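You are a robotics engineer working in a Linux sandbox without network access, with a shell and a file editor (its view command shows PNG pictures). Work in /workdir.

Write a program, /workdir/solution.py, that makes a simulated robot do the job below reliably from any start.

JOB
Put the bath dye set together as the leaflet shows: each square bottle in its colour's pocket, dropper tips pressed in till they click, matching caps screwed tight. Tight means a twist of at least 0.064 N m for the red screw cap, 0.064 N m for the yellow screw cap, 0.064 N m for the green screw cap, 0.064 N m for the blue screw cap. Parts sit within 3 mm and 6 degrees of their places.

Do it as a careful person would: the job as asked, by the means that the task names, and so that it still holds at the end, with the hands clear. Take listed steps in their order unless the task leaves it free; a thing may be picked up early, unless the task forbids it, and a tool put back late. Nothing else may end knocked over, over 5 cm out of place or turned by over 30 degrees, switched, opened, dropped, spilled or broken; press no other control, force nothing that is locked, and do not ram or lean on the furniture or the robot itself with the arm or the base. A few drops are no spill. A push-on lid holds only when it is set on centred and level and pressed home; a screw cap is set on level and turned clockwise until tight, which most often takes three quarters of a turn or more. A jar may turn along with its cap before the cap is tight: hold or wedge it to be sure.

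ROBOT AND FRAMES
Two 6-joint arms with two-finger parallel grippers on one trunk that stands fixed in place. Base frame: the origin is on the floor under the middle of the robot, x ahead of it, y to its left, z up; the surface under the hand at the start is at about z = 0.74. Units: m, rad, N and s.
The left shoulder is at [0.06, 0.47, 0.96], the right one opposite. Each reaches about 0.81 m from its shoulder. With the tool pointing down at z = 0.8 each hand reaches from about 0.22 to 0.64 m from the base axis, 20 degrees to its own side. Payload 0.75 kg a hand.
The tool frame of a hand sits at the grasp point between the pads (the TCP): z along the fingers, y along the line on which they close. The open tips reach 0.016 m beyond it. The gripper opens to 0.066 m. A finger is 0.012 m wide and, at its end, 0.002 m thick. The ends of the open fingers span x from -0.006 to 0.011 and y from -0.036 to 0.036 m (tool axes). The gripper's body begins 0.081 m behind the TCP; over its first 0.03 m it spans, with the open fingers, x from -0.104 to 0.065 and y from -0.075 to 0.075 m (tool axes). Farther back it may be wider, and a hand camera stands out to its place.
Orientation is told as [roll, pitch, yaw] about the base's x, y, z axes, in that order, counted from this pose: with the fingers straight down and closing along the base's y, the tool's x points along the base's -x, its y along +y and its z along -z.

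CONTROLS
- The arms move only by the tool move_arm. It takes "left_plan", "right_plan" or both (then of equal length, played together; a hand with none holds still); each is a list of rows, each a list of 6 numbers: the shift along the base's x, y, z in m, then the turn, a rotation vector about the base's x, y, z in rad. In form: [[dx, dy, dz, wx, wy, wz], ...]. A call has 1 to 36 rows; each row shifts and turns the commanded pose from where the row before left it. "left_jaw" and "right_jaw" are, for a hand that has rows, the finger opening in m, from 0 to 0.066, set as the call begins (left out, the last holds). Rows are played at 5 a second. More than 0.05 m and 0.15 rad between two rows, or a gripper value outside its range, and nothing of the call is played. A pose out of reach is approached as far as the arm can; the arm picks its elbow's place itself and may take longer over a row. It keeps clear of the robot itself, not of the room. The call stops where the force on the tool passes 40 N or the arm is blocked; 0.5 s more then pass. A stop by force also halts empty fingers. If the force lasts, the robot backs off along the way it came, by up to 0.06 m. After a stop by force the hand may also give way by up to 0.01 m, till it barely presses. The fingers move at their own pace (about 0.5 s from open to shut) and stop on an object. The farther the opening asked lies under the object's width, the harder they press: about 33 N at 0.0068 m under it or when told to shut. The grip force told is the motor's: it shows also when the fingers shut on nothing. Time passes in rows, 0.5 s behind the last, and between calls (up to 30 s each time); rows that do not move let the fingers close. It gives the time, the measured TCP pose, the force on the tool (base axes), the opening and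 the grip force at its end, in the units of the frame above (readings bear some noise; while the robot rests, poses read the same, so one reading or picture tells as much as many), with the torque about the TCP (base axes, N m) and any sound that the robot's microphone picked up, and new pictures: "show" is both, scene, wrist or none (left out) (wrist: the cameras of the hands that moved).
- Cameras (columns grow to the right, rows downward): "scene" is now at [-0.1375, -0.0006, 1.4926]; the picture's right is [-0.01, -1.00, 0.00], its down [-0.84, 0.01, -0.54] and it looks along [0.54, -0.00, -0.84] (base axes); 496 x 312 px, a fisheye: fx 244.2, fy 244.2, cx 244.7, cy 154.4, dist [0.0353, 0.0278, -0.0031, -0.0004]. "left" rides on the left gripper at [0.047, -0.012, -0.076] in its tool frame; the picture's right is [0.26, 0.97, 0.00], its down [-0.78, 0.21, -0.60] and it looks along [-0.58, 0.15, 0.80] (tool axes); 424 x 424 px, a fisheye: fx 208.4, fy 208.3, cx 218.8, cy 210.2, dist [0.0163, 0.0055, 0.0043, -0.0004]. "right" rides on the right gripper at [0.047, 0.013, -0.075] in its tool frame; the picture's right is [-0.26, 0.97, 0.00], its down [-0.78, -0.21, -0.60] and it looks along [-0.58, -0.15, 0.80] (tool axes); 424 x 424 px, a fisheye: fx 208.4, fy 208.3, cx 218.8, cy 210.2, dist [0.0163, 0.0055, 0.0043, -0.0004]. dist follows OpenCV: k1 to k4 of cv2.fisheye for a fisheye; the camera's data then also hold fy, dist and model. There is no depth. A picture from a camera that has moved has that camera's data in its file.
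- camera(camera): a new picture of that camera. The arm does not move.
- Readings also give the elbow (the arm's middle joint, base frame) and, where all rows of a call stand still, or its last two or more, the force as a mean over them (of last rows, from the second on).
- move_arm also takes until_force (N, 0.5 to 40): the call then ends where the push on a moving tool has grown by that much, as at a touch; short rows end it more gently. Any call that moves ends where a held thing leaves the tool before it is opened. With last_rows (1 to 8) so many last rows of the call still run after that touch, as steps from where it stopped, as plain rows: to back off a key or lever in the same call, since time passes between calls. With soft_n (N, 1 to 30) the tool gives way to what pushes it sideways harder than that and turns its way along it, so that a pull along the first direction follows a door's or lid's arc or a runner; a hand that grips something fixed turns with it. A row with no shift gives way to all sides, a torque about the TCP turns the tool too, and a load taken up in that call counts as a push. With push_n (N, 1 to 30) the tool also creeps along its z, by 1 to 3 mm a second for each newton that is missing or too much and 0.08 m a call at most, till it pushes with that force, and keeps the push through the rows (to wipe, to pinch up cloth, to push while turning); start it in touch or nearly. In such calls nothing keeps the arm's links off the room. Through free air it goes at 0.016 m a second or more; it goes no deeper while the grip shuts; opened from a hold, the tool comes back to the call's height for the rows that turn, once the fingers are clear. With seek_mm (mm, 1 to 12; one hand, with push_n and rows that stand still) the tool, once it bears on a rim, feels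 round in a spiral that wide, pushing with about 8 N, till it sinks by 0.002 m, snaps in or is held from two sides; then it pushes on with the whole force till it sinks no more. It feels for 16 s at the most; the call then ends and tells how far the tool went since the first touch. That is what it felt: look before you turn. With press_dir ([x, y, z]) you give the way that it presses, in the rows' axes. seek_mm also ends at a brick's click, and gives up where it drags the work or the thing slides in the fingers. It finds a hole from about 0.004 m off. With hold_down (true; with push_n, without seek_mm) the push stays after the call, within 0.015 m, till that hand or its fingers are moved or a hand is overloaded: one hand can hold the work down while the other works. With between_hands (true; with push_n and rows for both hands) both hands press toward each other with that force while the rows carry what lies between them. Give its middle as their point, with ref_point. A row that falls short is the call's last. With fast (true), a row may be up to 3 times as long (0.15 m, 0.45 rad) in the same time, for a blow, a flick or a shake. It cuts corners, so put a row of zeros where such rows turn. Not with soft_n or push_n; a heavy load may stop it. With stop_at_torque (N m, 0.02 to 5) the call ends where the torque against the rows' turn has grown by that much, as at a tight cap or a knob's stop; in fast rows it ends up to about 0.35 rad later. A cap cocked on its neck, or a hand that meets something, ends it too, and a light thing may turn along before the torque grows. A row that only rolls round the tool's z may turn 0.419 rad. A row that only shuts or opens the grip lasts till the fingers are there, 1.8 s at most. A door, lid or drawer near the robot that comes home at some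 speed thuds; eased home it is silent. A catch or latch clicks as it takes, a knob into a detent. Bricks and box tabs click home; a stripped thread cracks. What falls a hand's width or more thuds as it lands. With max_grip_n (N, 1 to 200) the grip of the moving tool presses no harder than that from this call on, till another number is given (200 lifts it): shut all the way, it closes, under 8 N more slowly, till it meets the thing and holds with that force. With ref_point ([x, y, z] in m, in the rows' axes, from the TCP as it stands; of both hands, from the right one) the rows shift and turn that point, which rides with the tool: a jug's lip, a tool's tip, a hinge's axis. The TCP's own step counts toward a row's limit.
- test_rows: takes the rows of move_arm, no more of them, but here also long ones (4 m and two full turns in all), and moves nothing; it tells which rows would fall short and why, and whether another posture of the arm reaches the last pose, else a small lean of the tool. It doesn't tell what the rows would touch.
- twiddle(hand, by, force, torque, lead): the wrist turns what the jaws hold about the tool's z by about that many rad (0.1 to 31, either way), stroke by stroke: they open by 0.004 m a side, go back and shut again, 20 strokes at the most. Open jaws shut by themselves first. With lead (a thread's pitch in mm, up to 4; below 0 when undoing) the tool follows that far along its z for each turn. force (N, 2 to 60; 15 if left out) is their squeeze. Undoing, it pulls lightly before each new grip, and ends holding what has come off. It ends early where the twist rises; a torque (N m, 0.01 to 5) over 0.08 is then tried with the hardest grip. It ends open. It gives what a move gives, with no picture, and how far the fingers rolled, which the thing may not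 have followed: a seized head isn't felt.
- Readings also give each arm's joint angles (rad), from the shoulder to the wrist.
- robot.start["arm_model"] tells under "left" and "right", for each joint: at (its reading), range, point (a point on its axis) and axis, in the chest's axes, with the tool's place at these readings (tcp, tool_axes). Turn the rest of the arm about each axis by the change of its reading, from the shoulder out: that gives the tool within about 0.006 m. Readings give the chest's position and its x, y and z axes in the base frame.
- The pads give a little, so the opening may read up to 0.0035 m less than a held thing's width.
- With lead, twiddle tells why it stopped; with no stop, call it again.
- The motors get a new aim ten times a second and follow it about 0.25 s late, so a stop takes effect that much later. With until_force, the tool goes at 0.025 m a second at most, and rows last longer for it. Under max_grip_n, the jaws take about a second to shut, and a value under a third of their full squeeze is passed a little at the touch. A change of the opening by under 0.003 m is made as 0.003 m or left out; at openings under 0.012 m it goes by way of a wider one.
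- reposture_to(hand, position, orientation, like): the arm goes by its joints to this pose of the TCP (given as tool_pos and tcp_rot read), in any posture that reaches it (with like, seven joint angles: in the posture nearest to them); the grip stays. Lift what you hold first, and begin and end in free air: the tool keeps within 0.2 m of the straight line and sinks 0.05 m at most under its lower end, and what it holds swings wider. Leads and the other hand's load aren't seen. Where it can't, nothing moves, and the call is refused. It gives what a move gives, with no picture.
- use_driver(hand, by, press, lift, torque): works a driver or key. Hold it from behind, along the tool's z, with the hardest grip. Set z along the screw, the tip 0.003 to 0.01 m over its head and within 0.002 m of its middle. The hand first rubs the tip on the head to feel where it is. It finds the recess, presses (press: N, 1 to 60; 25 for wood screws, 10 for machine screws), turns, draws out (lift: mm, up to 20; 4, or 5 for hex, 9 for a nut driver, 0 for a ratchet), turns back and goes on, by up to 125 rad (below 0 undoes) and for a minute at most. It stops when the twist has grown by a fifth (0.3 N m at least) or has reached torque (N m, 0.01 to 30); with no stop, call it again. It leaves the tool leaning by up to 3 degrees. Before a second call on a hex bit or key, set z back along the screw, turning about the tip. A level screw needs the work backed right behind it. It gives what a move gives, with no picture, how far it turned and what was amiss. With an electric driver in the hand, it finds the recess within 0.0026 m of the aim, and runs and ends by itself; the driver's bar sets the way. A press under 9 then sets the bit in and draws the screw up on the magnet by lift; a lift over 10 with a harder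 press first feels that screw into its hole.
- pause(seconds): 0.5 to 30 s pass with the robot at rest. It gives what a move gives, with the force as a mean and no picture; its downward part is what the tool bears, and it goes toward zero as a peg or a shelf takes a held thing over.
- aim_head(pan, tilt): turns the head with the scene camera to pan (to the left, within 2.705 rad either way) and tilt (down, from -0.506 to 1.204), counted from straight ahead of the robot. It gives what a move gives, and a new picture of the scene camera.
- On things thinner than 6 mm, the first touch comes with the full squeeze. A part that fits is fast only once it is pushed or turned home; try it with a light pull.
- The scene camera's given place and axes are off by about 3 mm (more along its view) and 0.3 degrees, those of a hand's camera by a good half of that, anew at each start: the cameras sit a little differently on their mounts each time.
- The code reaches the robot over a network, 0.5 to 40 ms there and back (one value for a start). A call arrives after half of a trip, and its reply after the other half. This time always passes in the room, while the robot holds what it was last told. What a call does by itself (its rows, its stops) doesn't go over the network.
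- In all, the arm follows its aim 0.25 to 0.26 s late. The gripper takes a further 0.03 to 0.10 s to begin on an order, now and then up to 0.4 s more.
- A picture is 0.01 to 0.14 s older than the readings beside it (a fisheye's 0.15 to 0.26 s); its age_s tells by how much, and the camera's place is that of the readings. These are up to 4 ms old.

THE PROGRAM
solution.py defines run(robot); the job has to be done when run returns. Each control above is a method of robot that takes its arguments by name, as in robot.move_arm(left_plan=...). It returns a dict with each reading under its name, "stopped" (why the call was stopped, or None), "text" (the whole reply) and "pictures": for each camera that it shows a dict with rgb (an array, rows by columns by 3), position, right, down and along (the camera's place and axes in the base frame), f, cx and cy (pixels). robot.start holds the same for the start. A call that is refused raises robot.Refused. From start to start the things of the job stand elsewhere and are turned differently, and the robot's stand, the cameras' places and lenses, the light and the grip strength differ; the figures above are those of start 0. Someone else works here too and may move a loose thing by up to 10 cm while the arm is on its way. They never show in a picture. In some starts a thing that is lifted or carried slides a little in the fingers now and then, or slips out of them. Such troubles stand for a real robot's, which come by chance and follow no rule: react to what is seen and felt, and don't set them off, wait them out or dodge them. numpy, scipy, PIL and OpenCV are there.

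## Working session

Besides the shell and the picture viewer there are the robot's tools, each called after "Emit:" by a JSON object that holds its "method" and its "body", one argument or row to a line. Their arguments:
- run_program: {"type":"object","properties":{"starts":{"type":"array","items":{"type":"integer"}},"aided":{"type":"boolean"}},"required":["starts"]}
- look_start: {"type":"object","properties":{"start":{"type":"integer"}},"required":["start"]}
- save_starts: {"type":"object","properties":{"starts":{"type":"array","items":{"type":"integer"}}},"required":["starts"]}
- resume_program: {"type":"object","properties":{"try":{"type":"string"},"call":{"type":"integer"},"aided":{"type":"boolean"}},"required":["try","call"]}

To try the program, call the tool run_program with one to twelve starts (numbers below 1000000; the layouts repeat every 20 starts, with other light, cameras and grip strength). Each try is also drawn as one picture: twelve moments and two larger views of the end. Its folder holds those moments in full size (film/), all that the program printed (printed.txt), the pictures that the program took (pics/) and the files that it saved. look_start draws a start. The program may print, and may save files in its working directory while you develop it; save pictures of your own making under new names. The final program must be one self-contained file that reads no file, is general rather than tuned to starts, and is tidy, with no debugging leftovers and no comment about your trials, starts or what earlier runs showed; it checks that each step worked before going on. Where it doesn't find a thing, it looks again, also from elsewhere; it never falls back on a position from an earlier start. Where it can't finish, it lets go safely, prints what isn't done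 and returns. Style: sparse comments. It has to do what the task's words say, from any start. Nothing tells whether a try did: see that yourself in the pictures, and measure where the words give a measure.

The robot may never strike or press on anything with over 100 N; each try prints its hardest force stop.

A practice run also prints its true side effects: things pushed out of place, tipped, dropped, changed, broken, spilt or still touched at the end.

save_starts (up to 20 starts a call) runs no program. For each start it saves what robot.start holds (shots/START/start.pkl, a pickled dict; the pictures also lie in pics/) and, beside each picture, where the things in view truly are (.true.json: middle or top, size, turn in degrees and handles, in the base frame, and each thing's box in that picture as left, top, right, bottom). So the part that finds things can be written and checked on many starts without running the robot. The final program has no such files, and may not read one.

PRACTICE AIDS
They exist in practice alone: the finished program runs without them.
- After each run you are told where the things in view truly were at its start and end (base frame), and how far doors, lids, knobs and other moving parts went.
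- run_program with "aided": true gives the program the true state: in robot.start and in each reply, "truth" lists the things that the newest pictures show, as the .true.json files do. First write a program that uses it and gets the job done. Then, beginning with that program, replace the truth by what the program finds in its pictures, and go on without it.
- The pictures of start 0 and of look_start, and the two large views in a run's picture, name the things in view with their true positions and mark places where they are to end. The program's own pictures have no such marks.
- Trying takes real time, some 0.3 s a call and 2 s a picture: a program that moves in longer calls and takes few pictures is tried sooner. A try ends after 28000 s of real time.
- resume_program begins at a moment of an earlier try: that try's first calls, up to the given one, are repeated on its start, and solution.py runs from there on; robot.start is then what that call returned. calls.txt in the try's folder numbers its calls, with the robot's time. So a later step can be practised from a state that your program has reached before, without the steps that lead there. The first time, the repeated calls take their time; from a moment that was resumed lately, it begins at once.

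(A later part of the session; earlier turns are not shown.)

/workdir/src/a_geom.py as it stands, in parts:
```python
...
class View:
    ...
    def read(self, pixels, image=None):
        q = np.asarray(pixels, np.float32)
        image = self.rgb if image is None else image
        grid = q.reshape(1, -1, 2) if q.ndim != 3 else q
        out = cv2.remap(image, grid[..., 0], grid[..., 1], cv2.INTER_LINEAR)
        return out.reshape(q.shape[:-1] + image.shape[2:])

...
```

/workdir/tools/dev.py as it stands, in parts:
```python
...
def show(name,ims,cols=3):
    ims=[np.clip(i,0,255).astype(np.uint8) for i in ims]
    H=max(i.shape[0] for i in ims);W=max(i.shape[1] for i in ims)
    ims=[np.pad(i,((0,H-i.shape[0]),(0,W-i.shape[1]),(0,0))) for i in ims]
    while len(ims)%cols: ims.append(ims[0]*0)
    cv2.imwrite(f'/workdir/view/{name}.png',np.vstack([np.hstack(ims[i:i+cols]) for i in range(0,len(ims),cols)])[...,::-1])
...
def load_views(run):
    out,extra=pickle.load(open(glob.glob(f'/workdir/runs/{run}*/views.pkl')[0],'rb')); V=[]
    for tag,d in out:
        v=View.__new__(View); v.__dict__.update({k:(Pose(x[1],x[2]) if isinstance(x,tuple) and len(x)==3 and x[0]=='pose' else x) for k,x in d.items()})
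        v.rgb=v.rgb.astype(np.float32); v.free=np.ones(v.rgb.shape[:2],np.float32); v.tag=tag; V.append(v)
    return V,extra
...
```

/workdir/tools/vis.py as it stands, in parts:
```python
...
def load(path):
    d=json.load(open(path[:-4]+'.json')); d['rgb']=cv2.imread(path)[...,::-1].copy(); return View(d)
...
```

```bash
cd /workdir && cat tools/xlib.py tools/dev.py tools/mk.sh tools/sv.py
```

```text
import pickle
np.set_printoptions(suppress=True,linewidth=220,precision=2)
def truth(st,name): return [t for t in st['truth'] if t['name']==name]
VIEWS=[]; START=None
def keep(v,tag=''):
    VIEWS.append((tag,v)); return v
def dump(extra=None):
    out=[]
    for tag,v in VIEWS:
        d=dict(v.__dict__); d['rgb']=v.rgb.astype(np.uint8); d.pop('free')
        for k in list(d):
            if isinstance(d[k],Pose): d[k]=('pose',d[k].p,d[k].R)
        out.append((tag,d))
    pickle.dump((out,extra),open('views.pkl','wb'))
def rep(a,goal=None,tag=''):
    l=a.reply; s=f"{l['time_s']:.1f} {a.side} {tag} p {a.pose.p*1e3}"
    if goal is not None: m=goal.to(a.pose); s+=f" err {m[:3]*1e3} {np.degrees(m[3:])}"
    s+=f" F {a.force} M {l[a.side+'_moment']} gap {a.gap*1e3:.1f} g {l[a.side+'_grasp_force']}"
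    ex=[ln for ln in l['text'].split('\n') if not ln.startswith(('time_s','left_','right_','chest','head','left joints','right joints'))]
    print(s,*ex)
def true_stand(st):
    t=truth(st,'dye stand')[0]; return Pose([*t['centre'][:2],STAND_TOP],yawed(np.radians(t['yaw'])))
def quick_cal(a,stand,poses=((0,0,.93,0,0),(-.03,.04,.88,0.5,0),(0,0,.88,-.8,0),(-0.02,0.0,.86,0,0)),spread=(0.001,0.001,0.001,0.008)):
    E_=stand_edges(); S=[]
    c=stand.p.copy(); d=(c-a.chain.shoulder)[:2]
    if norm(d)>0.53: c[:2]=a.chain.shoulder[:2]+unit(d)*0.53
    cur=stand
    for dx,dy,z,yaw,pitch in poses:
        g=hand([c[0]+dx,c[1]+dy*a.sign,z],yaw*a.sign).moved([0,0,0],[0,pitch,0]); a.move(g,jaw=OPEN,still=1)
        v=keep(a.look(),'cal'); P=cur
        if not S:
            f=a.fit_mount(v); print('mount',a.mount.p*1e3,f.hits,f.seen)
            sc,P=match_stand(v,cur.p,0.05,yaw_of(cur.R)+np.radians(np.arange(-9,10,3))); print('match',sc)
        f=fit_edges(v,lambda p:E_,P,information([.02,.02,.02,.1,.1,.1]),(10,8,6,4,3,2,2))
        v.force=a.force; v.aim_q=a.aim_q.copy(); v.seen=v.cam.inv()@f.pose; v.info=f.info
        S.append((v,v.seen,f.info)); d=cur.to(f.pose)
        cur=a.calibrate(S,stand,spread)
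        print('fit',f.hits,f.seen,d[:3]*1e3,np.degrees(d[3:]),'offs',np.degrees(a.offsets),'stand',cur.p*1e3,np.degrees(yaw_of(cur.R)),'res',np.abs(a.residual).max(1))
    return cur
def state(arms): return {a.side:(a.offsets,a.mount.p,a.mount.R,a.slack,a.slack_cov,a.aim.p,a.aim.R,a.aim_q) for a in arms}
def tell(a,*names):
    for t in a.robot.camera(camera='scene')['truth']:
        if any(n in t['name'] for n in names): print('   truth',t['name'],t['centre'],t['yaw'],t['tilt'])
def scene_stand(robot):
    v=View(robot.start['pictures']['scene']); E_=stand_edges()
    sc,P=match_stand(v,(.4,0.05),0.3,np.radians(np.arange(-180,180,6)))
    f=fit_edges(v,lambda p:E_,P,information([.01,.01,.003,.01,.01,.1]),(2,1.5,1))
    return Pose([*f.pose.p[:2],STAND_TOP],yawed(yaw_of(f.pose.R)))
def tilted(point,yaw,pitch): return Pose(point,yawed(yaw)@turn([0,pitch,0])@DOWNWARD)
def go(a,*g,tag='',within=0.0008,**o):
    a.move(*g,**o); a.settle(g[-1],within); rep(a,g[-1],tag)
def both(robot):
    L,R=Arm(robot,'left'),Arm(robot,'right')
    R.resync(hand([0.3,-0.35,1.0])); L.resync(hand([0.3,0.1,0.98])); return L,R
def restore(robot,S):
    out=[]
    st=dict(robot.start); st.update(S['start']); st['pictures']=S['start']['pictures']
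    class Rb: pass
    for side in ('left','right'):
        rb=Rb(); rb.start=st; a=Arm(rb,side); a.robot=robot; a.take(robot.start)
        a.offsets,mp,mR,a.slack,a.slack_cov,ap,aR,a.aim_q=S[side]; a.mount=Pose(mp,mR); a.aim=Pose(ap,aR); out.append(a)
    return out
def mark(robot,arms,name,**extra):
    import copy
    S=copy.deepcopy(state(arms)); S['start']={k:robot.start[k] for k in ('arm_model','chest position','chest axes','pictures')} if START is None else START
    S.update(extra); pickle.dump(S,open(f'mark_{name}.pkl','wb')); print('MARK',name,max(a.reply['time_s'] for a in arms))
def marked(run,name):
    import glob
    global START
    S=pickle.load(open(glob.glob(f'/workdir/runs/{run}*/mark_{name}.pkl')[0],'rb')); START=S['start']; return S
def spot(a,B,P,tag,sig=.004,known=None):
    v=keep(a.look(),tag); best=None
    K=information([sig]*3+[.01]*3) if known is None else loosened(known,[.0007]*3+[.003]*3)
    for d in ([(x,y,0) for x in (-sig,0,sig) for y in (-sig,0,sig)] if known is None else [(0,0,0)]):
        f=fit_edges(v,B.outline,P,K,(4,3,2,2),floor=3,start=P.moved(d))
        if best is None or f.hits>best.hits: best=f
    v.fit=best.pose; print('  spot',tag,best.hits,best.seen,best.pose.p*1e3,np.degrees(turn_of(best.pose.R)),'in tool',a.pose.inv()(best.pose.p)*1e3)
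    return best
def pick(a,B,P,depth,opening,yaw=0,tag='',grip=None,x=0.0034):
    rel=Pose((x,0,depth),DOWNWARD)
    def tool(P,h=0): return Pose(P.p+h*UP,yawed(yaw))@rel.inv()
    a.move(tool(P,0.06),jaw=opening,still=1); f=spot(a,B,P,tag)
    a.move(tool(f.pose,0.025),step=.015); f=spot(a,B,f.pose,tag,known=f.known)
    go(a,tool(f.pose,0.004),step=.008); f=spot(a,B,f.pose,tag,known=f.known)
    go(a,tool(f.pose),step=.004,within=.001); f=spot(a,B,f.pose,tag,known=f.known)
    a.send([],jaw=0,still=4,**({'max_grip_n':grip} if grip else {})); rep(a,tag='closed')
    rel=a.pose.inv()@f.pose; rel.p[1]=0
    a.move(a.pose.raised(0.04),step=.01); rep(a,tag='lifted'); f=spot(a,B,a.pose@rel,tag+'held',sig=.001)
    rel=a.pose.inv()@f.pose; return Pose(rel.p,DOWNWARD)
def restand(a,P):
    v=keep(a.look(),'stand'); E_=stand_edges(); f=fit_edges(v,lambda p:E_,P,information([.003,.003,.002,.01,.01,.01]),(4,3,2,2))
    print('  stand',f.hits,f.seen,P.to(f.pose)[:3]*1e3,np.degrees(P.to(f.pose)[3:])); return f.pose
import sys,glob,json,pickle,time,os
exec(''.join(open(f).read() for f in sorted(glob.glob('/workdir/src/[a-y]_*.py'))))
np.set_printoptions(suppress=True,linewidth=220,precision=2)
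def start(s): return pickle.load(open(f'/workdir/shots/{s}/start.pkl','rb'))
def things(s):
    T={}
    for c in ['scene','left','right']:
        for t in json.load(open(f'/workdir/shots/{s}/pics/000_{c}.true.json'))['things']: T[(t['name'],tuple(t['centre']))]=t
    return list(T.values())
def named(T,n): return [t for t in T if t['name']==n]
def show(name,ims,cols=3):
    ims=[np.clip(i,0,255).astype(np.uint8) for i in ims]
    H=max(i.shape[0] for i in ims);W=max(i.shape[1] for i in ims)
    ims=[np.pad(i,((0,H-i.shape[0]),(0,W-i.shape[1]),(0,0))) for i in ims]
    while len(ims)%cols: ims.append(ims[0]*0)
    cv2.imwrite(f'/workdir/view/{name}.png',np.vstack([np.hstack(ims[i:i+cols]) for i in range(0,len(ims),cols)])[...,::-1])
def crop(view,P,half=60,sc=4,marks=(),text=''):
    c=np.round(view.project(P)).astype(int) if len(P)==3 else np.array(P)
    M=np.array([[-sc,0,(half+c[0])*sc],[0,-sc,(half+c[1])*sc]],float)
    im=np.clip(cv2.warpAffine(view.rgb,M,(2*half*sc,2*half*sc),flags=cv2.INTER_CUBIC),0,255).astype(np.uint8)
    for pts,col in marks:
        for q in (pts if pts.shape[1]==2 else view.project(pts))@M[:,:2].T+M[:,2]: cv2.circle(im,(int(round(q[0]*8)),int(round(q[1]*8))),8,col,-1,cv2.LINE_AA,3)
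    cv2.putText(im,text,(4,14),0,0.45,(255,255,0),1)
    return im
def load_views(run):
    out,extra=pickle.load(open(glob.glob(f'/workdir/runs/{run}*/views.pkl')[0],'rb')); V=[]
    for tag,d in out:
        v=View.__new__(View); v.__dict__.update({k:(Pose(x[1],x[2]) if isinstance(x,tuple) and len(x)==3 and x[0]=='pose' else x) for k,x in d.items()})
        v.rgb=v.rgb.astype(np.float32); v.free=np.ones(v.rgb.shape[:2],np.float32); v.tag=tag; V.append(v)
    return V,extra
def side(view,xy,z0,z1,half=0.022,px=0.00008,text=''):
    d=unit(np.r_[xy-view.cam.p[:2],0]); r=np.cross(d,UP)
    u,z=np.meshgrid(np.arange(-half,half,px),np.arange(z1,z0,-px))
    P=np.r_[xy,0]+u[...,None]*r+z[...,None]*UP
    q=view.project(P).astype(np.float32); im=np.clip(cv2.remap(view.rgb,q[...,0],q[...,1],cv2.INTER_CUBIC),0,255).astype(np.uint8)
    for k in range(int(np.ceil(z0*200)),int(z1*200)+1):
        y=int(round((z1-k/200)/px)); cv2.putText(im,str(k*5),(2,y+4),0,0.4,(0,255,0),1)
        for j in range(-int(half*200),int(half*200)+1): cv2.circle(im,(int(round((j/200+half)/px)),y),1 if j else 2,(0,255,0),-1)
    cv2.putText(im,text,(60,14),0,0.5,(255,255,0),1)
    return im
#!/bin/bash
cd /workdir; cat src/[a-y]_*.py tools/xlib.py $1 > solution.py; python3 -m py_compile solution.py
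exec(open('/workdir/tools/dev.py').read())
# sv.py run tags(comma|all) [start:stop] [half scale]
V,_=load_views(sys.argv[1]); tags=sys.argv[2].split(',')
V=[(i,v) for i,v in enumerate(V) if v.tag in tags or tags==['all']]
if len(sys.argv)>3: V=eval('V['+sys.argv[3]+']')
half,sc=(int(sys.argv[4]),float(sys.argv[5])) if len(sys.argv)>4 else (212,1.1)
ims=[]
for i,v in V:
    c=(212,212) if half==212 else (220,175)
    im=v.rgb[max(0,c[1]-half):c[1]+half,c[0]-half:c[0]+half][::-1,::-1]
    im=np.clip(cv2.resize(im,None,fx=sc,fy=sc,interpolation=cv2.INTER_CUBIC),0,255).astype(np.uint8); cv2.putText(im,f'{i} {v.tag}',(4,16),0,0.55,(255,255,0),2); ims.append(im)
show('f',ims,max(1,int(1900//ims[0].shape[1])))
```

View /workdir/start0/pics/000_scene.png

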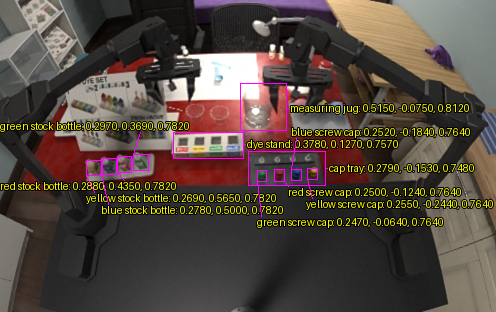

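```bash
cd /workdir && cat tools/e7.py tools/e8.py tools/e9.py tools/lay.py tools/reach.py; python3 tools/lay.py; ls runs runs/010*; python3 -c "
import json;print(json.dumps(json.load(open('shots/7/pics/000_scene.true.json'))['things']))"
```

```text
def run(robot):
    stand=true_stand(robot.start)
    L,R=both(robot)
    try:
        cur=quick_cal(L,stand)
        a=L; b=np.array([0.217,0.393,0.0]); yaw=np.radians(-93+90)
        a.move(a.pose.raised(0.06),hand([0.23,0.05,0.92]),hand([0.22,0.39,0.92],yaw))
        for d,z,y,p in (((0.047,0),.86,0,0),((-0.0,0),.85,0,-0.5),((-0.03,0),.86,0,0),((0,0),.86,0,0)):
            g=tilted([b[0]+d[0],b[1]+d[1],z],yaw+y,p); a.move(g,still=1); rep(a,g); keep(a.look(),'bottle')
        g=hand([b[0]+0.0034,b[1],0.86],yaw)
        go(a,g,jaw=0.052); g=g.raised(-0.03); a.move(g,step=0.01); keep(a.look(),'bottle'); g=g.raised(-0.03); a.move(g,step=0.01); a.settle(g,0.001,2); rep(a,g); keep(a.look(),'pre')
        a.send([],jaw=0,still=4); rep(a,g,'closed'); keep(a.look(),'held')
        rel=a.pose.inv()@Pose([b[0],b[1],0.744],yawed(yaw-np.pi/2)); print('rel',rel.p)
        g=g.raised(0.10); a.move(g,step=0.02); rep(a,g,'lifted'); keep(a.look(),'held')
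        rel.p[1]=0
        def tool(z): return cur@Pose(pocket_centre(1)+(z-STAND_TOP)*UP)@rel.inv()
        go(a,hand([0.23,0.05,0.90],yaw),tool(0.80),tag='over'); keep(a.look(),'held')
        go(a,tool(0.779),step=0.005,tag='near'); keep(a.look(),'held'); tell(a,'yellow stock','stand')
        for z in np.arange(0.775,0.735,-0.003):
            a.move(tool(z),learn=False); rep(a,tool(z),f'down {z:.3f}')
        keep(a.look(),'held'); tell(a,'yellow stock','stand')
        a.move(a.pose,learn=False); a.send([],jaw=0.05,still=2); rep(a); keep(a.look(),'released'); a.move(a.pose.raised(0.08)); keep(a.look(),'released');tell(a,'yellow stock','stand')
        a.resync(hand([0.25,0.3,0.98]))
        a=R; a.move(hand([0.3,-0.1,0.95]))
        curR=quick_cal(R,stand,((0,0,.93,0,0),(-.03,.04,.88,0.5,0),(0,0,.88,-.8,0),(-0.02,0.0,.86,0,0)))
        n=curR(pocket_centre(1))
        for d,z,y,p in (((0,0),.85,0,0),((0.047,0),.85,0,0),((0.03,0),.85,0,-.3),((0.0,0),.85,0,-.7),((-0.015,-0.0),.83,0,-.75)):
            g=tilted([n[0]+d[0],n[1]+d[1],z],y,p); a.move(g,still=1); rep(a,g); keep(a.look(),'neck')
        a.move(hand([0.3,-0.05,0.92]),hand([0.3,-0.33,0.92]))
        t=np.array([0.334,-0.385])
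        for d,z,y,p in (((-0.03,0),.86,0,0),((0,0),.84,0,0),((0,0),.81,0,0),((0.03,0),.81,0,0),((0.0,0),.81,0,-.4),((0.0,0),.81,0,-.7),((-0.06,0),.815,0,-.75),((-0.063,0),.815,0,-.35),((-0.063,0),.815,0,0),((-0.02,0),.815,0,0)):
            g=tilted([t[0]+d[0],t[1]+d[1],z],y,p); a.move(g,still=1); rep(a,g); keep(a.look(),'tip')
        a.resync(hand([0.33,-0.385,0.85]))
        mark(robot,[L,R],'a',cur=(cur.p,cur.R),curR=(curR.p,curR.R))
    finally: dump((state([L,R])))
def run(robot):
    S=marked('014','e'); L,R=restore(robot,S); cur=Pose(*S['cur']); a=R
    def j6(): return a.reply['right_joint angles'][6]
    for i in range(3):
        a.take(robot.pause(seconds=2)); rep(a,tag='pause')
    for i in range(16):
        a.take(robot.move_arm(right_plan=[[0,0,0,0,0,-0.02],STILL,STILL,STILL])); rep(a,tag=f'{i} {j6()}')
        if i%4==3: tell(a,'yellow s','stand')
def run(robot):
    stand=true_stand(robot.start)
    L,R=both(robot); a=L
    try:
        cur=quick_cal(L,stand,((-0.02,0,.93,0,0),(-.03,.04,.88,0.3,0),(-0.02,0,.88,-.6,0),(-0.02,0.0,.86,0,0)))
        yaw=yaw_of(cur.R)+np.pi/2; pitch=-0.45
        def tool(P,h): return tilted(P((0,POCKET_Y,h)),yaw_of(P.R)+np.pi/2,pitch)@Pose((-0.0034,0,-0.016))
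        go(a,tool(cur,0.04),jaw=0.045); cur=restand(a,cur); go(a,tool(cur,0.01)); cur=restand(a,cur)
        go(a,tool(cur,-0.016),step=.006,within=0.0015); keep(a.look(),'pre')
        a.send([],jaw=0,still=4); rep(a,tag='closed'); tell(a,'stand')
        a.move(a.pose.raised(0.012),step=.004); rep(a,tag='lift'); keep(a.look(),'lift'); tell(a,'stand')
        new=cur.moved([-0.075,0,0])
        a.move(tool(new,-0.004),step=.01); rep(a,tag='moved'); keep(a.look(),'lift'); tell(a,'stand')
        a.move(tool(new,-0.018),step=.004,learn=False); rep(a,tag='down'); a.relax(); a.send([],jaw=0.045,still=2); a.move(a.pose.raised(0.08)); restand(a,new); tell(a,'stand')
        a.move(a.pose.raised(0.1))
    finally: dump((state([L,R])))
import json,glob,pickle
for s in range(20):
    T={}
    for c in ['scene','left','right']:
        for t in json.load(open(f'shots/{s}/pics/000_{c}.true.json'))['things']:
            T[(t['name'],tuple(t['centre']))]=t
    st=pickle.load(open(f'shots/{s}/start.pkl','rb'))
    print('---',s,st['head pan, tilt'],st['left_tool_pos'],st['right_tool_pos'])
    print('; '.join(f"{k[0].replace(' stock bottle','B').replace(' screw cap','C').replace('dropper ','')} {k[1][0]:.3f},{k[1][1]:.3f}"+(f",{t['yaw']:.0f}" if 'cap' not in k[0][-3:] and 'tip' not in k[0] else '') for k,t in sorted(T.items())))
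import json,numpy as np
SL=np.array([.06,.47]);SR=np.array([.06,-.47])
for s in range(20):
    T={}
    for c in ['scene','left','right']:
        for t in json.load(open(f'shots/{s}/pics/000_{c}.true.json'))['things']:
            T[(t['name'],tuple(t['centre']))]=t
    st=[t for t in T.values() if t['name']=='dye stand'][0]
    a=np.radians(st['yaw']); ex=np.array([np.cos(a),np.sin(a)]); ey=np.array([-ex[1],ex[0]])
    P=[np.array(st['centre'][:2])+ex*k*0.06+ey*0.012 for k in (-1.5,-.5,.5,1.5)]
    d=lambda p,S:np.linalg.norm(np.array(p[:2])-S)
    caps={t['name'][:1]:t['centre'] for t in T.values() if 'screw' in t['name']}
    tips=[t['centre'] for t in T.values() if 'tip' in t['name']]
    bs=[t['centre'] for t in T.values() if 'stock' in t['name']]
    print(s,st['centre'][:2],'L',np.round([d(p,SL) for p in P],2),'R',np.round([d(p,SR) for p in P],2),'worst %.3f'%max(min(d(p,SL),d(p,SR)) for p in P),'capsL',np.round([d(caps[k],SL) for k in 'rygb'],2),'tipL %.2f'%min(d(p,SL) for p in tips),'capR %.2f %.2f'%(min(d(p,SR) for p in caps.values()),max(d(p,SR) for p in tips)),'botL %.2f %.2f'%(min(d(p,SL) for p in bs),max(d(p,SL) for p in bs)))
--- 0 [-0.009, 1.002] [0.3103, 0.1713, 1.0664] [0.2668, -0.1133, 1.0739]
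blueC 0.252,-0.184; blueB 0.278,0.500,-84; cap tray 0.279,-0.153,-88; tip 0.311,-0.068; tip 0.313,-0.124; tip 0.315,-0.180; tip 0.318,-0.236; dye stand 0.378,0.127,-88; greenC 0.247,-0.064; greenB 0.297,0.369,-78; measuring jug 0.515,-0.075,-90; redC 0.250,-0.124; redB 0.288,0.435,-79; spare cup 0.515,0.090,-90; yellowC 0.255,-0.244; yellowB 0.269,0.565,-87
--- 1 [0.56, 0.817] [0.2759, 0.091, 1.0819] [0.3224, -0.1467, 1.0594]
bath bomb 0.620,-0.250,-90; blueC 0.356,-0.215; blueB 0.328,0.419,-94; cap tray 0.378,-0.180,-80; tip 0.398,-0.091; tip 0.408,-0.146; tip 0.418,-0.202; tip 0.428,-0.257; dye stand 0.435,0.130,-90; greenC 0.335,-0.097; greenB 0.324,0.287,-88; measuring jug 0.565,-0.075,-90; redC 0.345,-0.156; redB 0.326,0.353,-89; yellowC 0.367,-0.274; yellowB 0.330,0.485,-97
--- 2 [-0.133, 0.763] [0.3538, 0.0075, 0.9603] [0.4063, -0.4336, 0.9843]
blueC 0.306,-0.361; blueB 0.253,0.323,-92; cap tray 0.331,-0.329,-85; tip 0.358,-0.242; tip 0.363,-0.298; tip 0.368,-0.354; tip 0.373,-0.409; dye stand 0.337,-0.031,-89; greenC 0.295,-0.242; greenB 0.252,0.191,-86; redC 0.300,-0.301; redB 0.252,0.257,-87; spare cup 0.515,-0.060,-90; spare cup 0.530,0.040,-90; yellowC 0.311,-0.421; yellowB 0.253,0.389,-95
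--- 3 [0.098, 0.852] [0.352, 0.0391, 1.0146] [0.4294, -0.3682, 1.0382]
bath bomb 0.620,-0.350,-90; blueC 0.357,-0.324; blueB 0.304,0.361,-91; cap tray 0.382,-0.292,-86; tip 0.410,-0.205; tip 0.415,-0.261; tip 0.419,-0.317; tip 0.424,-0.373; dye stand 0.397,0.025,-87; greenC 0.347,-0.204; greenB 0.306,0.229,-85; measuring jug 0.565,-0.175,-90; redC 0.352,-0.264; redB 0.305,0.295,-86; yellowC 0.361,-0.383; yellowB 0.303,0.427,-94
--- 4 [0.435, 1.091] [0.395, 0.1371, 0.9621] [0.3246, -0.1415, 1.0306]
blueC 0.288,-0.217; blueB 0.276,0.494,-103; tip 0.342,-0.281; tip 0.351,-0.225; tip 0.359,-0.170; tip 0.368,-0.115; dye stand 0.371,0.123,-94; greenC 0.307,-0.099; greenB 0.251,0.364,-97; measuring jug 0.515,-0.075,-90; redC 0.298,-0.158; redB 0.263,0.429,-98; spare cup 0.515,0.090,-90; spare cup 0.530,0.190,-90; yellowC 0.278,-0.276; yellowB 0.288,0.559,-106
--- 5 [0.417, 1.124] [0.3473, 0.0654, 0.9609] [0.4185, -0.328, 1.0712]
blueC 0.357,-0.308; blueB 0.382,0.366,-92; bottle tray 0.382,0.333,-90; cap tray 0.385,-0.277,-90; tip 0.419,-0.193; tip 0.420,-0.305; tip 0.420,-0.249; tip 0.421,-0.361; dye stand 0.467,0.019,-93; greenC 0.356,-0.188; greenB 0.382,0.234,-86; redC 0.357,-0.248; redB 0.382,0.300,-87; spare cup 0.615,-0.010,-90; yellowC 0.358,-0.368; yellowB 0.382,0.432,-95
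--- 6 [-0.176, 0.55] [0.3433, 0.0864, 0.9972] [0.4424, -0.3175, 1.0051]
blueC 0.387,-0.271; blueB 0.360,0.411,-87; cap tray 0.420,-0.247,-100; tip 0.439,-0.335; tip 0.449,-0.280; tip 0.459,-0.225; tip 0.469,-0.170; drying tray 0.632,-0.375,-90; dye stand 0.440,0.071,-92; greenC 0.408,-0.153; greenB 0.370,0.279,-81; measuring jug 0.615,-0.125,-90; redC 0.397,-0.212; redB 0.365,0.345,-82; yellowC 0.376,-0.330; yellowB 0.354,0.476,-90
--- 7 [0.145, 1.168] [0.3535, -0.0168, 0.9605] [0.381, -0.4572, 1.0236]
blueC 0.271,-0.387; blueB 0.220,0.327,-90; tip 0.333,-0.441; tip 0.334,-0.385; tip 0.334,-0.329; tip 0.334,-0.273; dye stand 0.331,-0.030,-94; greenC 0.271,-0.267; greenB 0.225,0.195,-84; measuring jug 0.465,-0.225,-90; redC 0.271,-0.327; redB 0.222,0.261,-85; spare cup 0.465,-0.060,-90; spare cup 0.480,0.040,-90; yellowC 0.270,-0.447; yellowB 0.217,0.393,-93
--- 8 [0.421, 1.122] [0.272, 0.0998, 1.0702] [0.3325, -0.122, 1.0442]
bath bomb 0.520,-0.250,-90; blueC 0.230,-0.213; blueB 0.221,0.464,-84; cap tray 0.259,-0.183,-91; tip 0.291,-0.268; tip 0.293,-0.212; tip 0.294,-0.156; tip 0.296,-0.100; dye stand 0.329,0.126,-88; greenC 0.233,-0.093; greenB 0.238,0.333,-78; measuring jug 0.465,-0.075,-90; redC 0.231,-0.153; redB 0.229,0.398,-79; yellowC 0.228,-0.273; yellowB 0.212,0.529,-87
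--- 9 [0.651, 1.201] [0.367, 0.2008, 1.0435] [0.279, -0.0798, 1.0658]
blueC 0.275,-0.184; blueB 0.290,0.537,-89; cap tray 0.303,-0.154,-90; tip 0.338,-0.238; tip 0.338,-0.182; tip 0.338,-0.126; tip 0.338,-0.070; dye stand 0.334,0.168,91; greenC 0.275,-0.064; greenB 0.296,0.405,-83; redC 0.275,-0.124; redB 0.293,0.471,-84; spare cup 0.515,0.140,-90; spare cup 0.530,0.240,-90; yellowC 0.275,-0.244; yellowB 0.287,0.603,-92
--- 10 [0.539, 1.201] [0.2837, 0.0629, 1.0902] [0.3953, -0.255, 1.0446]
bath bomb 0.520,-0.300,-90; blueC 0.239,-0.251; blueB 0.220,0.451,-88; cap tray 0.264,-0.218,-84; tip 0.289,-0.130; tip 0.295,-0.186; tip 0.302,-0.242; tip 0.308,-0.297; dye stand 0.322,0.069,-89; greenC 0.226,-0.131; greenB 0.228,0.319,-82; measuring jug 0.465,-0.125,-90; redC 0.232,-0.191; redB 0.224,0.385,-83; yellowC 0.246,-0.310; yellowB 0.215,0.517,-91
--- 11 [0.353, 0.88] [0.391, 0.2473, 0.997] [0.3494, -0.0564, 0.962]
blueC 0.266,-0.183; blueB 0.239,0.549,-92; cap tray 0.292,-0.151,-86; tip 0.321,-0.065; tip 0.325,-0.121; tip 0.329,-0.177; tip 0.332,-0.233; dye stand 0.332,0.166,-89; greenC 0.258,-0.063; greenB 0.239,0.417,-86; measuring jug 0.465,-0.025,-90; redC 0.262,-0.123; redB 0.239,0.483,-87; spare cup 0.480,0.240,-90; yellowC 0.270,-0.243; yellowB 0.239,0.615,-95
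--- 12 [0.101, 0.904] [0.342, 0.0936, 1.0354] [0.3597, -0.2126, 1.0273]
blueC 0.355,-0.244; blueB 0.365,0.408,-83; cap tray 0.384,-0.214,-91; tip 0.418,-0.298; tip 0.418,-0.242; tip 0.419,-0.186; tip 0.420,-0.130; dye stand 0.477,0.076,-89; greenC 0.357,-0.124; greenB 0.386,0.278,-77; measuring jug 0.615,-0.125,-90; redC 0.356,-0.184; redB 0.376,0.343,-78; spare cup 0.615,0.040,-90; yellowC 0.355,-0.304; yellowB 0.354,0.473,-86
--- 13 [0.19, 0.96] [0.3418, 0.0922, 0.9897] [0.3592, -0.2147, 1.0304]
blueC 0.450,-0.302; blueB 0.441,0.392,-88; bottle tray 0.443,0.359,-86; cap tray 0.479,-0.273,-93; tip 0.510,-0.359; tip 0.513,-0.303; tip 0.516,-0.247; tip 0.518,-0.191; dye stand 0.512,0.023,-90; greenC 0.456,-0.182; greenB 0.450,0.260,-82; measuring jug 0.665,-0.175,-90; redC 0.453,-0.242; redB 0.445,0.326,-83; yellowC 0.447,-0.362; yellowB 0.436,0.458,-91
--- 14 [-0.065, 0.902] [0.3334, 0.1198, 1.0261] [0.3324, -0.1199, 1.0099]
blueC 0.317,-0.234; blueB 0.309,0.458,-85; cap tray 0.345,-0.205,-92; tip 0.378,-0.290; tip 0.380,-0.234; tip 0.381,-0.178; tip 0.383,-0.122; dye stand 0.435,0.130,-90; greenC 0.320,-0.114; greenB 0.324,0.327,-79; measuring jug 0.565,-0.075,-90; redC 0.318,-0.174; redB 0.316,0.393,-80; spare cup 0.565,0.090,-90; yellowC 0.315,-0.294; yellowB 0.301,0.524,-88
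--- 15 [0.202, 1.012] [0.352, 0.0341, 0.961] [0.3439, -0.2386, 1.0442]
blueC 0.364,-0.306; blueB 0.320,0.386,-100; cap tray 0.390,-0.274,-86; tip 0.419,-0.187; tip 0.423,-0.243; tip 0.427,-0.299; tip 0.431,-0.355; dye stand 0.435,0.030,-90; greenC 0.355,-0.186; greenB 0.301,0.256,-94; redC 0.360,-0.246; redB 0.311,0.321,-95; spare cup 0.565,-0.010,-90; spare cup 0.580,0.090,-90; yellowC 0.369,-0.365; yellowB 0.330,0.452,-103
--- 16 [0.07, 0.909] [0.3518, 0.0363, 0.9609] [0.4266, -0.3717, 1.0472]
blueC 0.387,-0.300; blueB 0.362,0.347,-86; cap tray 0.423,-0.280,-108; tip 0.430,-0.371; tip 0.448,-0.317; tip 0.465,-0.264; tip 0.483,-0.211; dye stand 0.467,0.021,-96; greenC 0.425,-0.186; greenB 0.375,0.216,-80; redC 0.406,-0.243; redB 0.369,0.282,-81; spare cup 0.615,-0.010,-90; spare cup 0.630,0.090,-90; yellowC 0.368,-0.357; yellowB 0.355,0.413,-89
--- 17 [0.279, 0.869] [0.3483, 0.0607, 0.9824] [0.4605, -0.3822, 1.0121]
bath bomb 0.670,-0.350,-90; blueC 0.364,-0.326; blueB 0.390,0.388,-93; cap tray 0.388,-0.293,-82; tip 0.411,-0.205; tip 0.419,-0.260; tip 0.426,-0.316; tip 0.433,-0.371; drying tray 0.632,-0.425,-90; dye stand 0.480,0.026,-96; greenC 0.348,-0.207; greenB 0.388,0.256,-87; redC 0.356,-0.267; redB 0.389,0.322,-88; yellowC 0.372,-0.386; yellowB 0.390,0.454,-96
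--- 18 [0.229, 0.613] [0.3236, 0.1453, 1.0148] [0.3255, -0.1399, 1.0246]
blueC 0.291,-0.180; blueB 0.297,0.471,-98; cap tray 0.322,-0.153,-95; tip 0.349,-0.240; tip 0.354,-0.184; tip 0.359,-0.128; tip 0.364,-0.072; dye stand 0.385,0.130,-90; greenC 0.302,-0.061; greenB 0.284,0.340,-92; measuring jug 0.515,-0.075,-90; redC 0.297,-0.120; redB 0.291,0.405,-93; spare cup 0.515,0.090,-90; yellowC 0.286,-0.240; yellowB 0.304,0.537,-101
--- 19 [0.014, 1.183] [0.3392, 0.1031, 1.0382] [0.3144, -0.1631, 1.0577]
blueC 0.388,-0.268; blueB 0.384,0.405,-100; cap tray 0.423,-0.246,-106; tip 0.435,-0.336; tip 0.450,-0.282; tip 0.465,-0.228; tip 0.480,-0.175; dye stand 0.477,0.078,-92; greenC 0.420,-0.152; greenB 0.365,0.274,-94; measuring jug 0.615,-0.125,-90; redC 0.404,-0.210; redB 0.375,0.339,-95; spare cup 0.615,0.040,-90; yellowC 0.372,-0.325; yellowB 0.394,0.470,-103
runs:
002_start1
003_start0
004_start3
005_start10
006_start2
007_start7
008_start7
009_start7
010_start7
011_start7
012_start7
013_start7
014_start7
015_start7
016_start7
017_start13

runs/010_start7:
calls.txt
film
film.png
mark_a.pkl
pics
printed.txt
solution.py
views.pkl
[{"name": "dye stand", "centre": [0.331, -0.03, 0.757], "size": [0.26, 0.084, 0.034], "yaw": -94.0, "tilt": 0, "foot_top_z": [0.74, 0.774], "box": [237, 95, 313, 132]}, {"name": "red stock bottle", "centre": [0.222, 0.261, 0.782], "size": [0.034, 0.034, 0.076], "yaw": -85.0, "tilt": 0, "foot_top_z": [0.744, 0.82], "box": [181, 118, 194, 131]}, {"name": "yellow stock bottle", "centre": [0.217, 0.393, 0.782], "size": [0.034, 0.034, 0.076], "yaw": -93.0, "tilt": 0, "foot_top_z": [0.744, 0.82], "box": [144, 114, 160, 128]}, {"name": "green stock bottle", "centre": [0.225, 0.195, 0.782], "size": [0.034, 0.034, 0.076], "yaw": -84.0, "tilt": 0, "foot_top_z":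 [0.744, 0.82], "box": [200, 119, 212, 134]}, {"name": "blue stock bottle", "centre": [0.22, 0.327, 0.782], "size": [0.034, 0.034, 0.076], "yaw": -90.0, "tilt": 0, "foot_top_z": [0.744, 0.82], "box": [161, 116, 176, 129]}, {"name": "dropper tip", "centre": [0.334, -0.273, 0.764], "size": [0.02, 0.02, 0.032], "yaw": -90.0, "tilt": 0, "foot_top_z": [0.748, 0.779]}, {"name": "red screw cap", "centre": [0.271, -0.327, 0.764], "size": [0.028, 0.028, 0.041], "yaw": -90.0, "tilt": 0, "foot_top_z": [0.744, 0.785], "box": [350, 133, 361, 144]}, {"name": "dropper tip", "centre": [0.334, -0.329, 0.764], "size": [0.02, 0.02, 0.032], "yaw": -90.0, "tilt": 0, "foot_top_z": [0.748, 0.779]}, {"name": "yellow screw cap", "centre": [0.27, -0.447, 0.764], "size": [0.028, 0.028, 0.041], "yaw": -90.0, "tilt": 0, "foot_top_z": [0.744, 0.785], "box": [379, 139, 390, 149]}, {"name": "dropper tip", "centre": [0.334, -0.385, 0.764], "size": [0.02, 0.02, 0.032], "yaw": -90.0, "tilt": 0, "foot_top_z": [0.748, 0.779]}, {"name": "green screw cap", "centre": [0.271, -0.267, 0.764], "size": [0.028, 0.028, 0.041], "yaw": -90.0, "tilt": 0, "foot_top_z": [0.744, 0.785], "box": [335, 131, 344, 141]}, {"name": "dropper tip", "centre": [0.333, -0.441, 0.764], "size": [0.02, 0.02, 0.032], "yaw": -90.0, "tilt": 0, "foot_top_z": [0.748, 0.779]}, {"name": "blue screw cap", "centre": [0.271, -0.387, 0.764], "size": [0.028, 0.028, 0.041], "yaw": -90.0, "tilt": 0, "foot_top_z": [0.744, 0.785], "box": [365, 136, 376, 146]}, {"name": "spare cup", "centre": [0.465, -0.06, 0.763], "size": [0.069, 0.069, 0.047], "yaw": -90.0, "tilt": 0, "foot_top_z": [0.74, 0.787], "box": [277, 72, 296, 92]}, {"name": "spare cup", "centre": [0.48, 0.04, 0.763], "size": [0.069, 0.069, 0.047], "yaw": -90.0, "tilt": 0, "foot_top_z": [0.74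, 0.787]}, {"name": "measuring jug", "centre": [0.465, -0.225, 0.812], "size": [0.173, 0.12, 0.145], "yaw": -90.0, "tilt": 0, "foot_top_z": [0.74, 0.885], "handles": [[0.465, -0.305, 0.82]], "box": [308, 56, 360, 105]}]
```

```bash
cd /workdir && python3 - <<'E'
exec(open('tools/dev.py').read())
for r in ['007','010','012','014','017']:
    V,e=load_views(r); print(r,[(i,v.tag) for i,v in enumerate(V)])
E
python3 tools/sv.py 010 bottle,pre,held,released 0:12
```

```text
007 [(0, 'cal'), (1, 'cal'), (2, 'cal'), (3, 'cal'), (4, 'cal'), (5, 'cal'), (6, 'cal'), (7, 'cal'), (8, 'cal'), (9, 'cal'), (10, 'cal'), (11, 'cal'), (12, 'cal'), (13, 'cal'), (14, 'cal'), (15, 'cal'), (16, 'cal'), (17, 'cal'), (18, 'cal'), (19, 'cal'), (20, 'cal'), (21, 'cal'), (22, 'cal'), (23, 'cal'), (24, 'cal'), (25, 'cal'), (26, 'cal'), (27, 'cal'), (28, 'cal'), (29, 'cal'), (30, 'bottle'), (31, 'bottle'), (32, 'bottle'), (33, 'bottle'), (34, 'bottle'), (35, 'bottle'), (36, 'pre'), (37, 'held'), (38, 'held'), (39, 'held'), (40, 'held'), (41, 'held')]
010 [(0, 'cal'), (1, 'cal'), (2, 'cal'), (3, 'cal'), (4, 'bottle'), (5, 'bottle'), (6, 'bottle'), (7, 'bottle'), (8, 'bottle'), (9, 'pre'), (10, 'held'), (11, 'held'), (12, 'held'), (13, 'held'), (14, 'held'), (15, 'released'), (16, 'released'), (17, 'cal'), (18, 'cal'), (19, 'cal'), (20, 'cal'), (21, 'neck'), (22, 'neck'), (23, 'neck'), (24, 'neck'), (25, 'neck'), (26, 'tip'), (27, 'tip'), (28, 'tip'), (29, 'tip'), (30, 'tip'), (31, 'tip'), (32, 'tip'), (33, 'tip'), (34, 'tip'), (35, 'tip')]
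012 [(0, 'tip'), (1, 'tip'), (2, 'tip'), (3, 'tip'), (4, 'tipheld'), (5, 'stand'), (6, 'over'), (7, 'stand'), (8, 'over'), (9, 'pressed'), (10, 'released'), (11, 'seated')]
014 [(0, 'cap'), (1, 'cap'), (2, 'cap'), (3, 'cap'), (4, 'capheld'), (5, 'stand'), (6, 'over'), (7, 'stand'), (8, 'stand'), (9, 'set'), (10, 'tw'), (11, 'tw'), (12, 'tw'), (13, 'tw'), (14, 'tw')]
017 [(0, 'cal'), (1, 'cal'), (2, 'cal'), (3, 'cal'), (4, 'stand'), (5, 'stand'), (6, 'pre'), (7, 'lift'), (8, 'lift'), (9, 'stand')]
```

View /workdir/view/f.png

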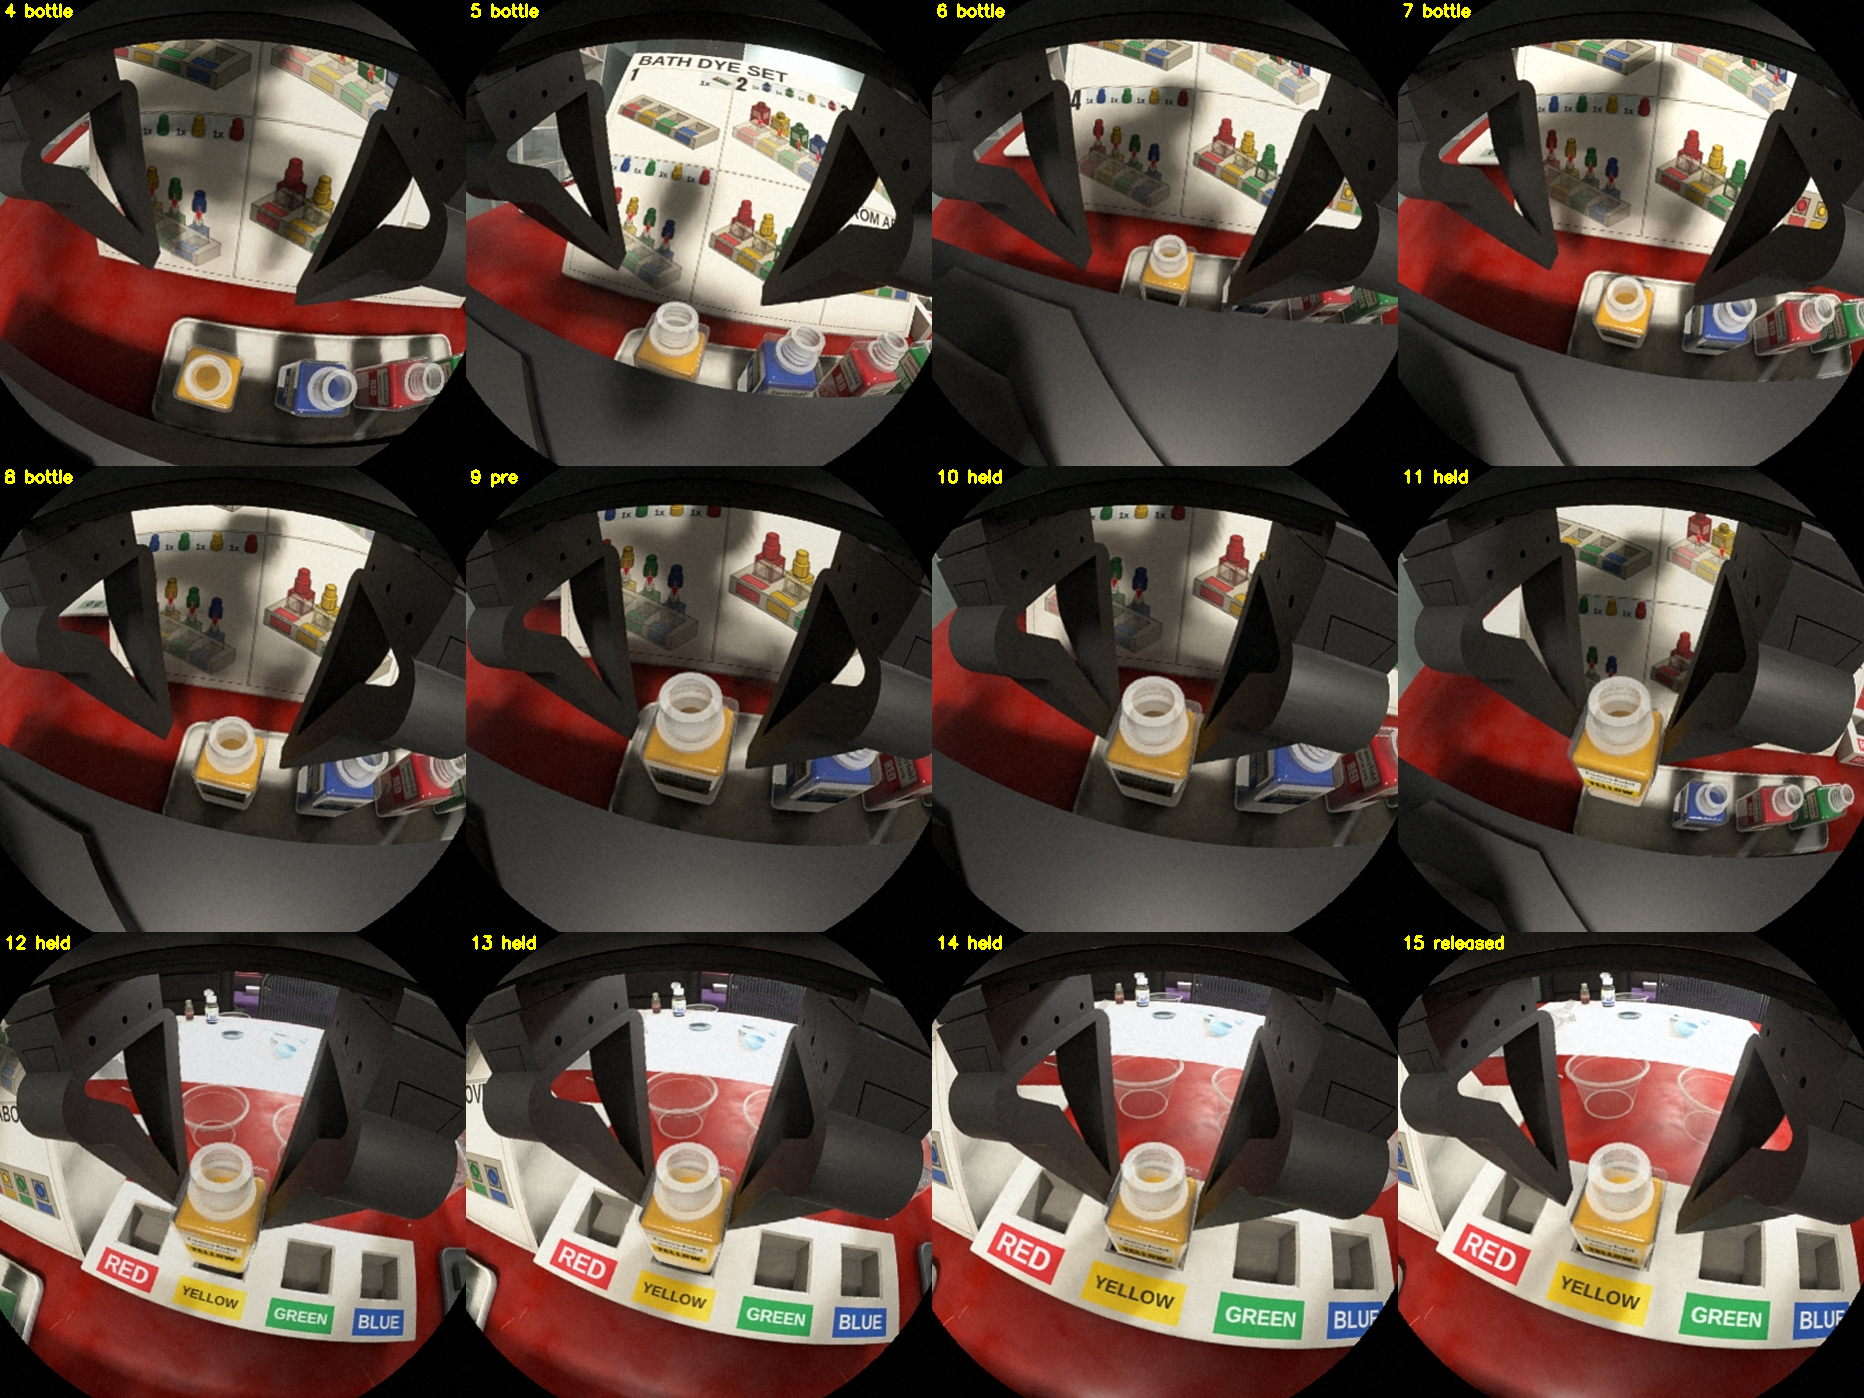

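```bash
cd /workdir && python3 tools/sv.py 010 neck,tip 1:13 && cp view/f.png view/f1.png && python3 - <<'E'
exec(open('tools/dev.py').read())
ims=[]
for r,idx in (('012',[0,2,3,4,6,9,11]),('014',[0,2,4,6,9])):
    V,e=load_views(r)
    for i in idx:
        v=V[i]; im=v.rgb[::-1,::-1]; im=np.clip(cv2.resize(im,None,fx=1.1,fy=1.1,interpolation=cv2.INTER_CUBIC),0,255).astype(np.uint8); cv2.putText(im,f'{r} {i} {v.tag}',(4,16),0,0.55,(255,255,0),2); ims.append(im)
show('f2',ims,4)
E
```

```text
(no output)
```

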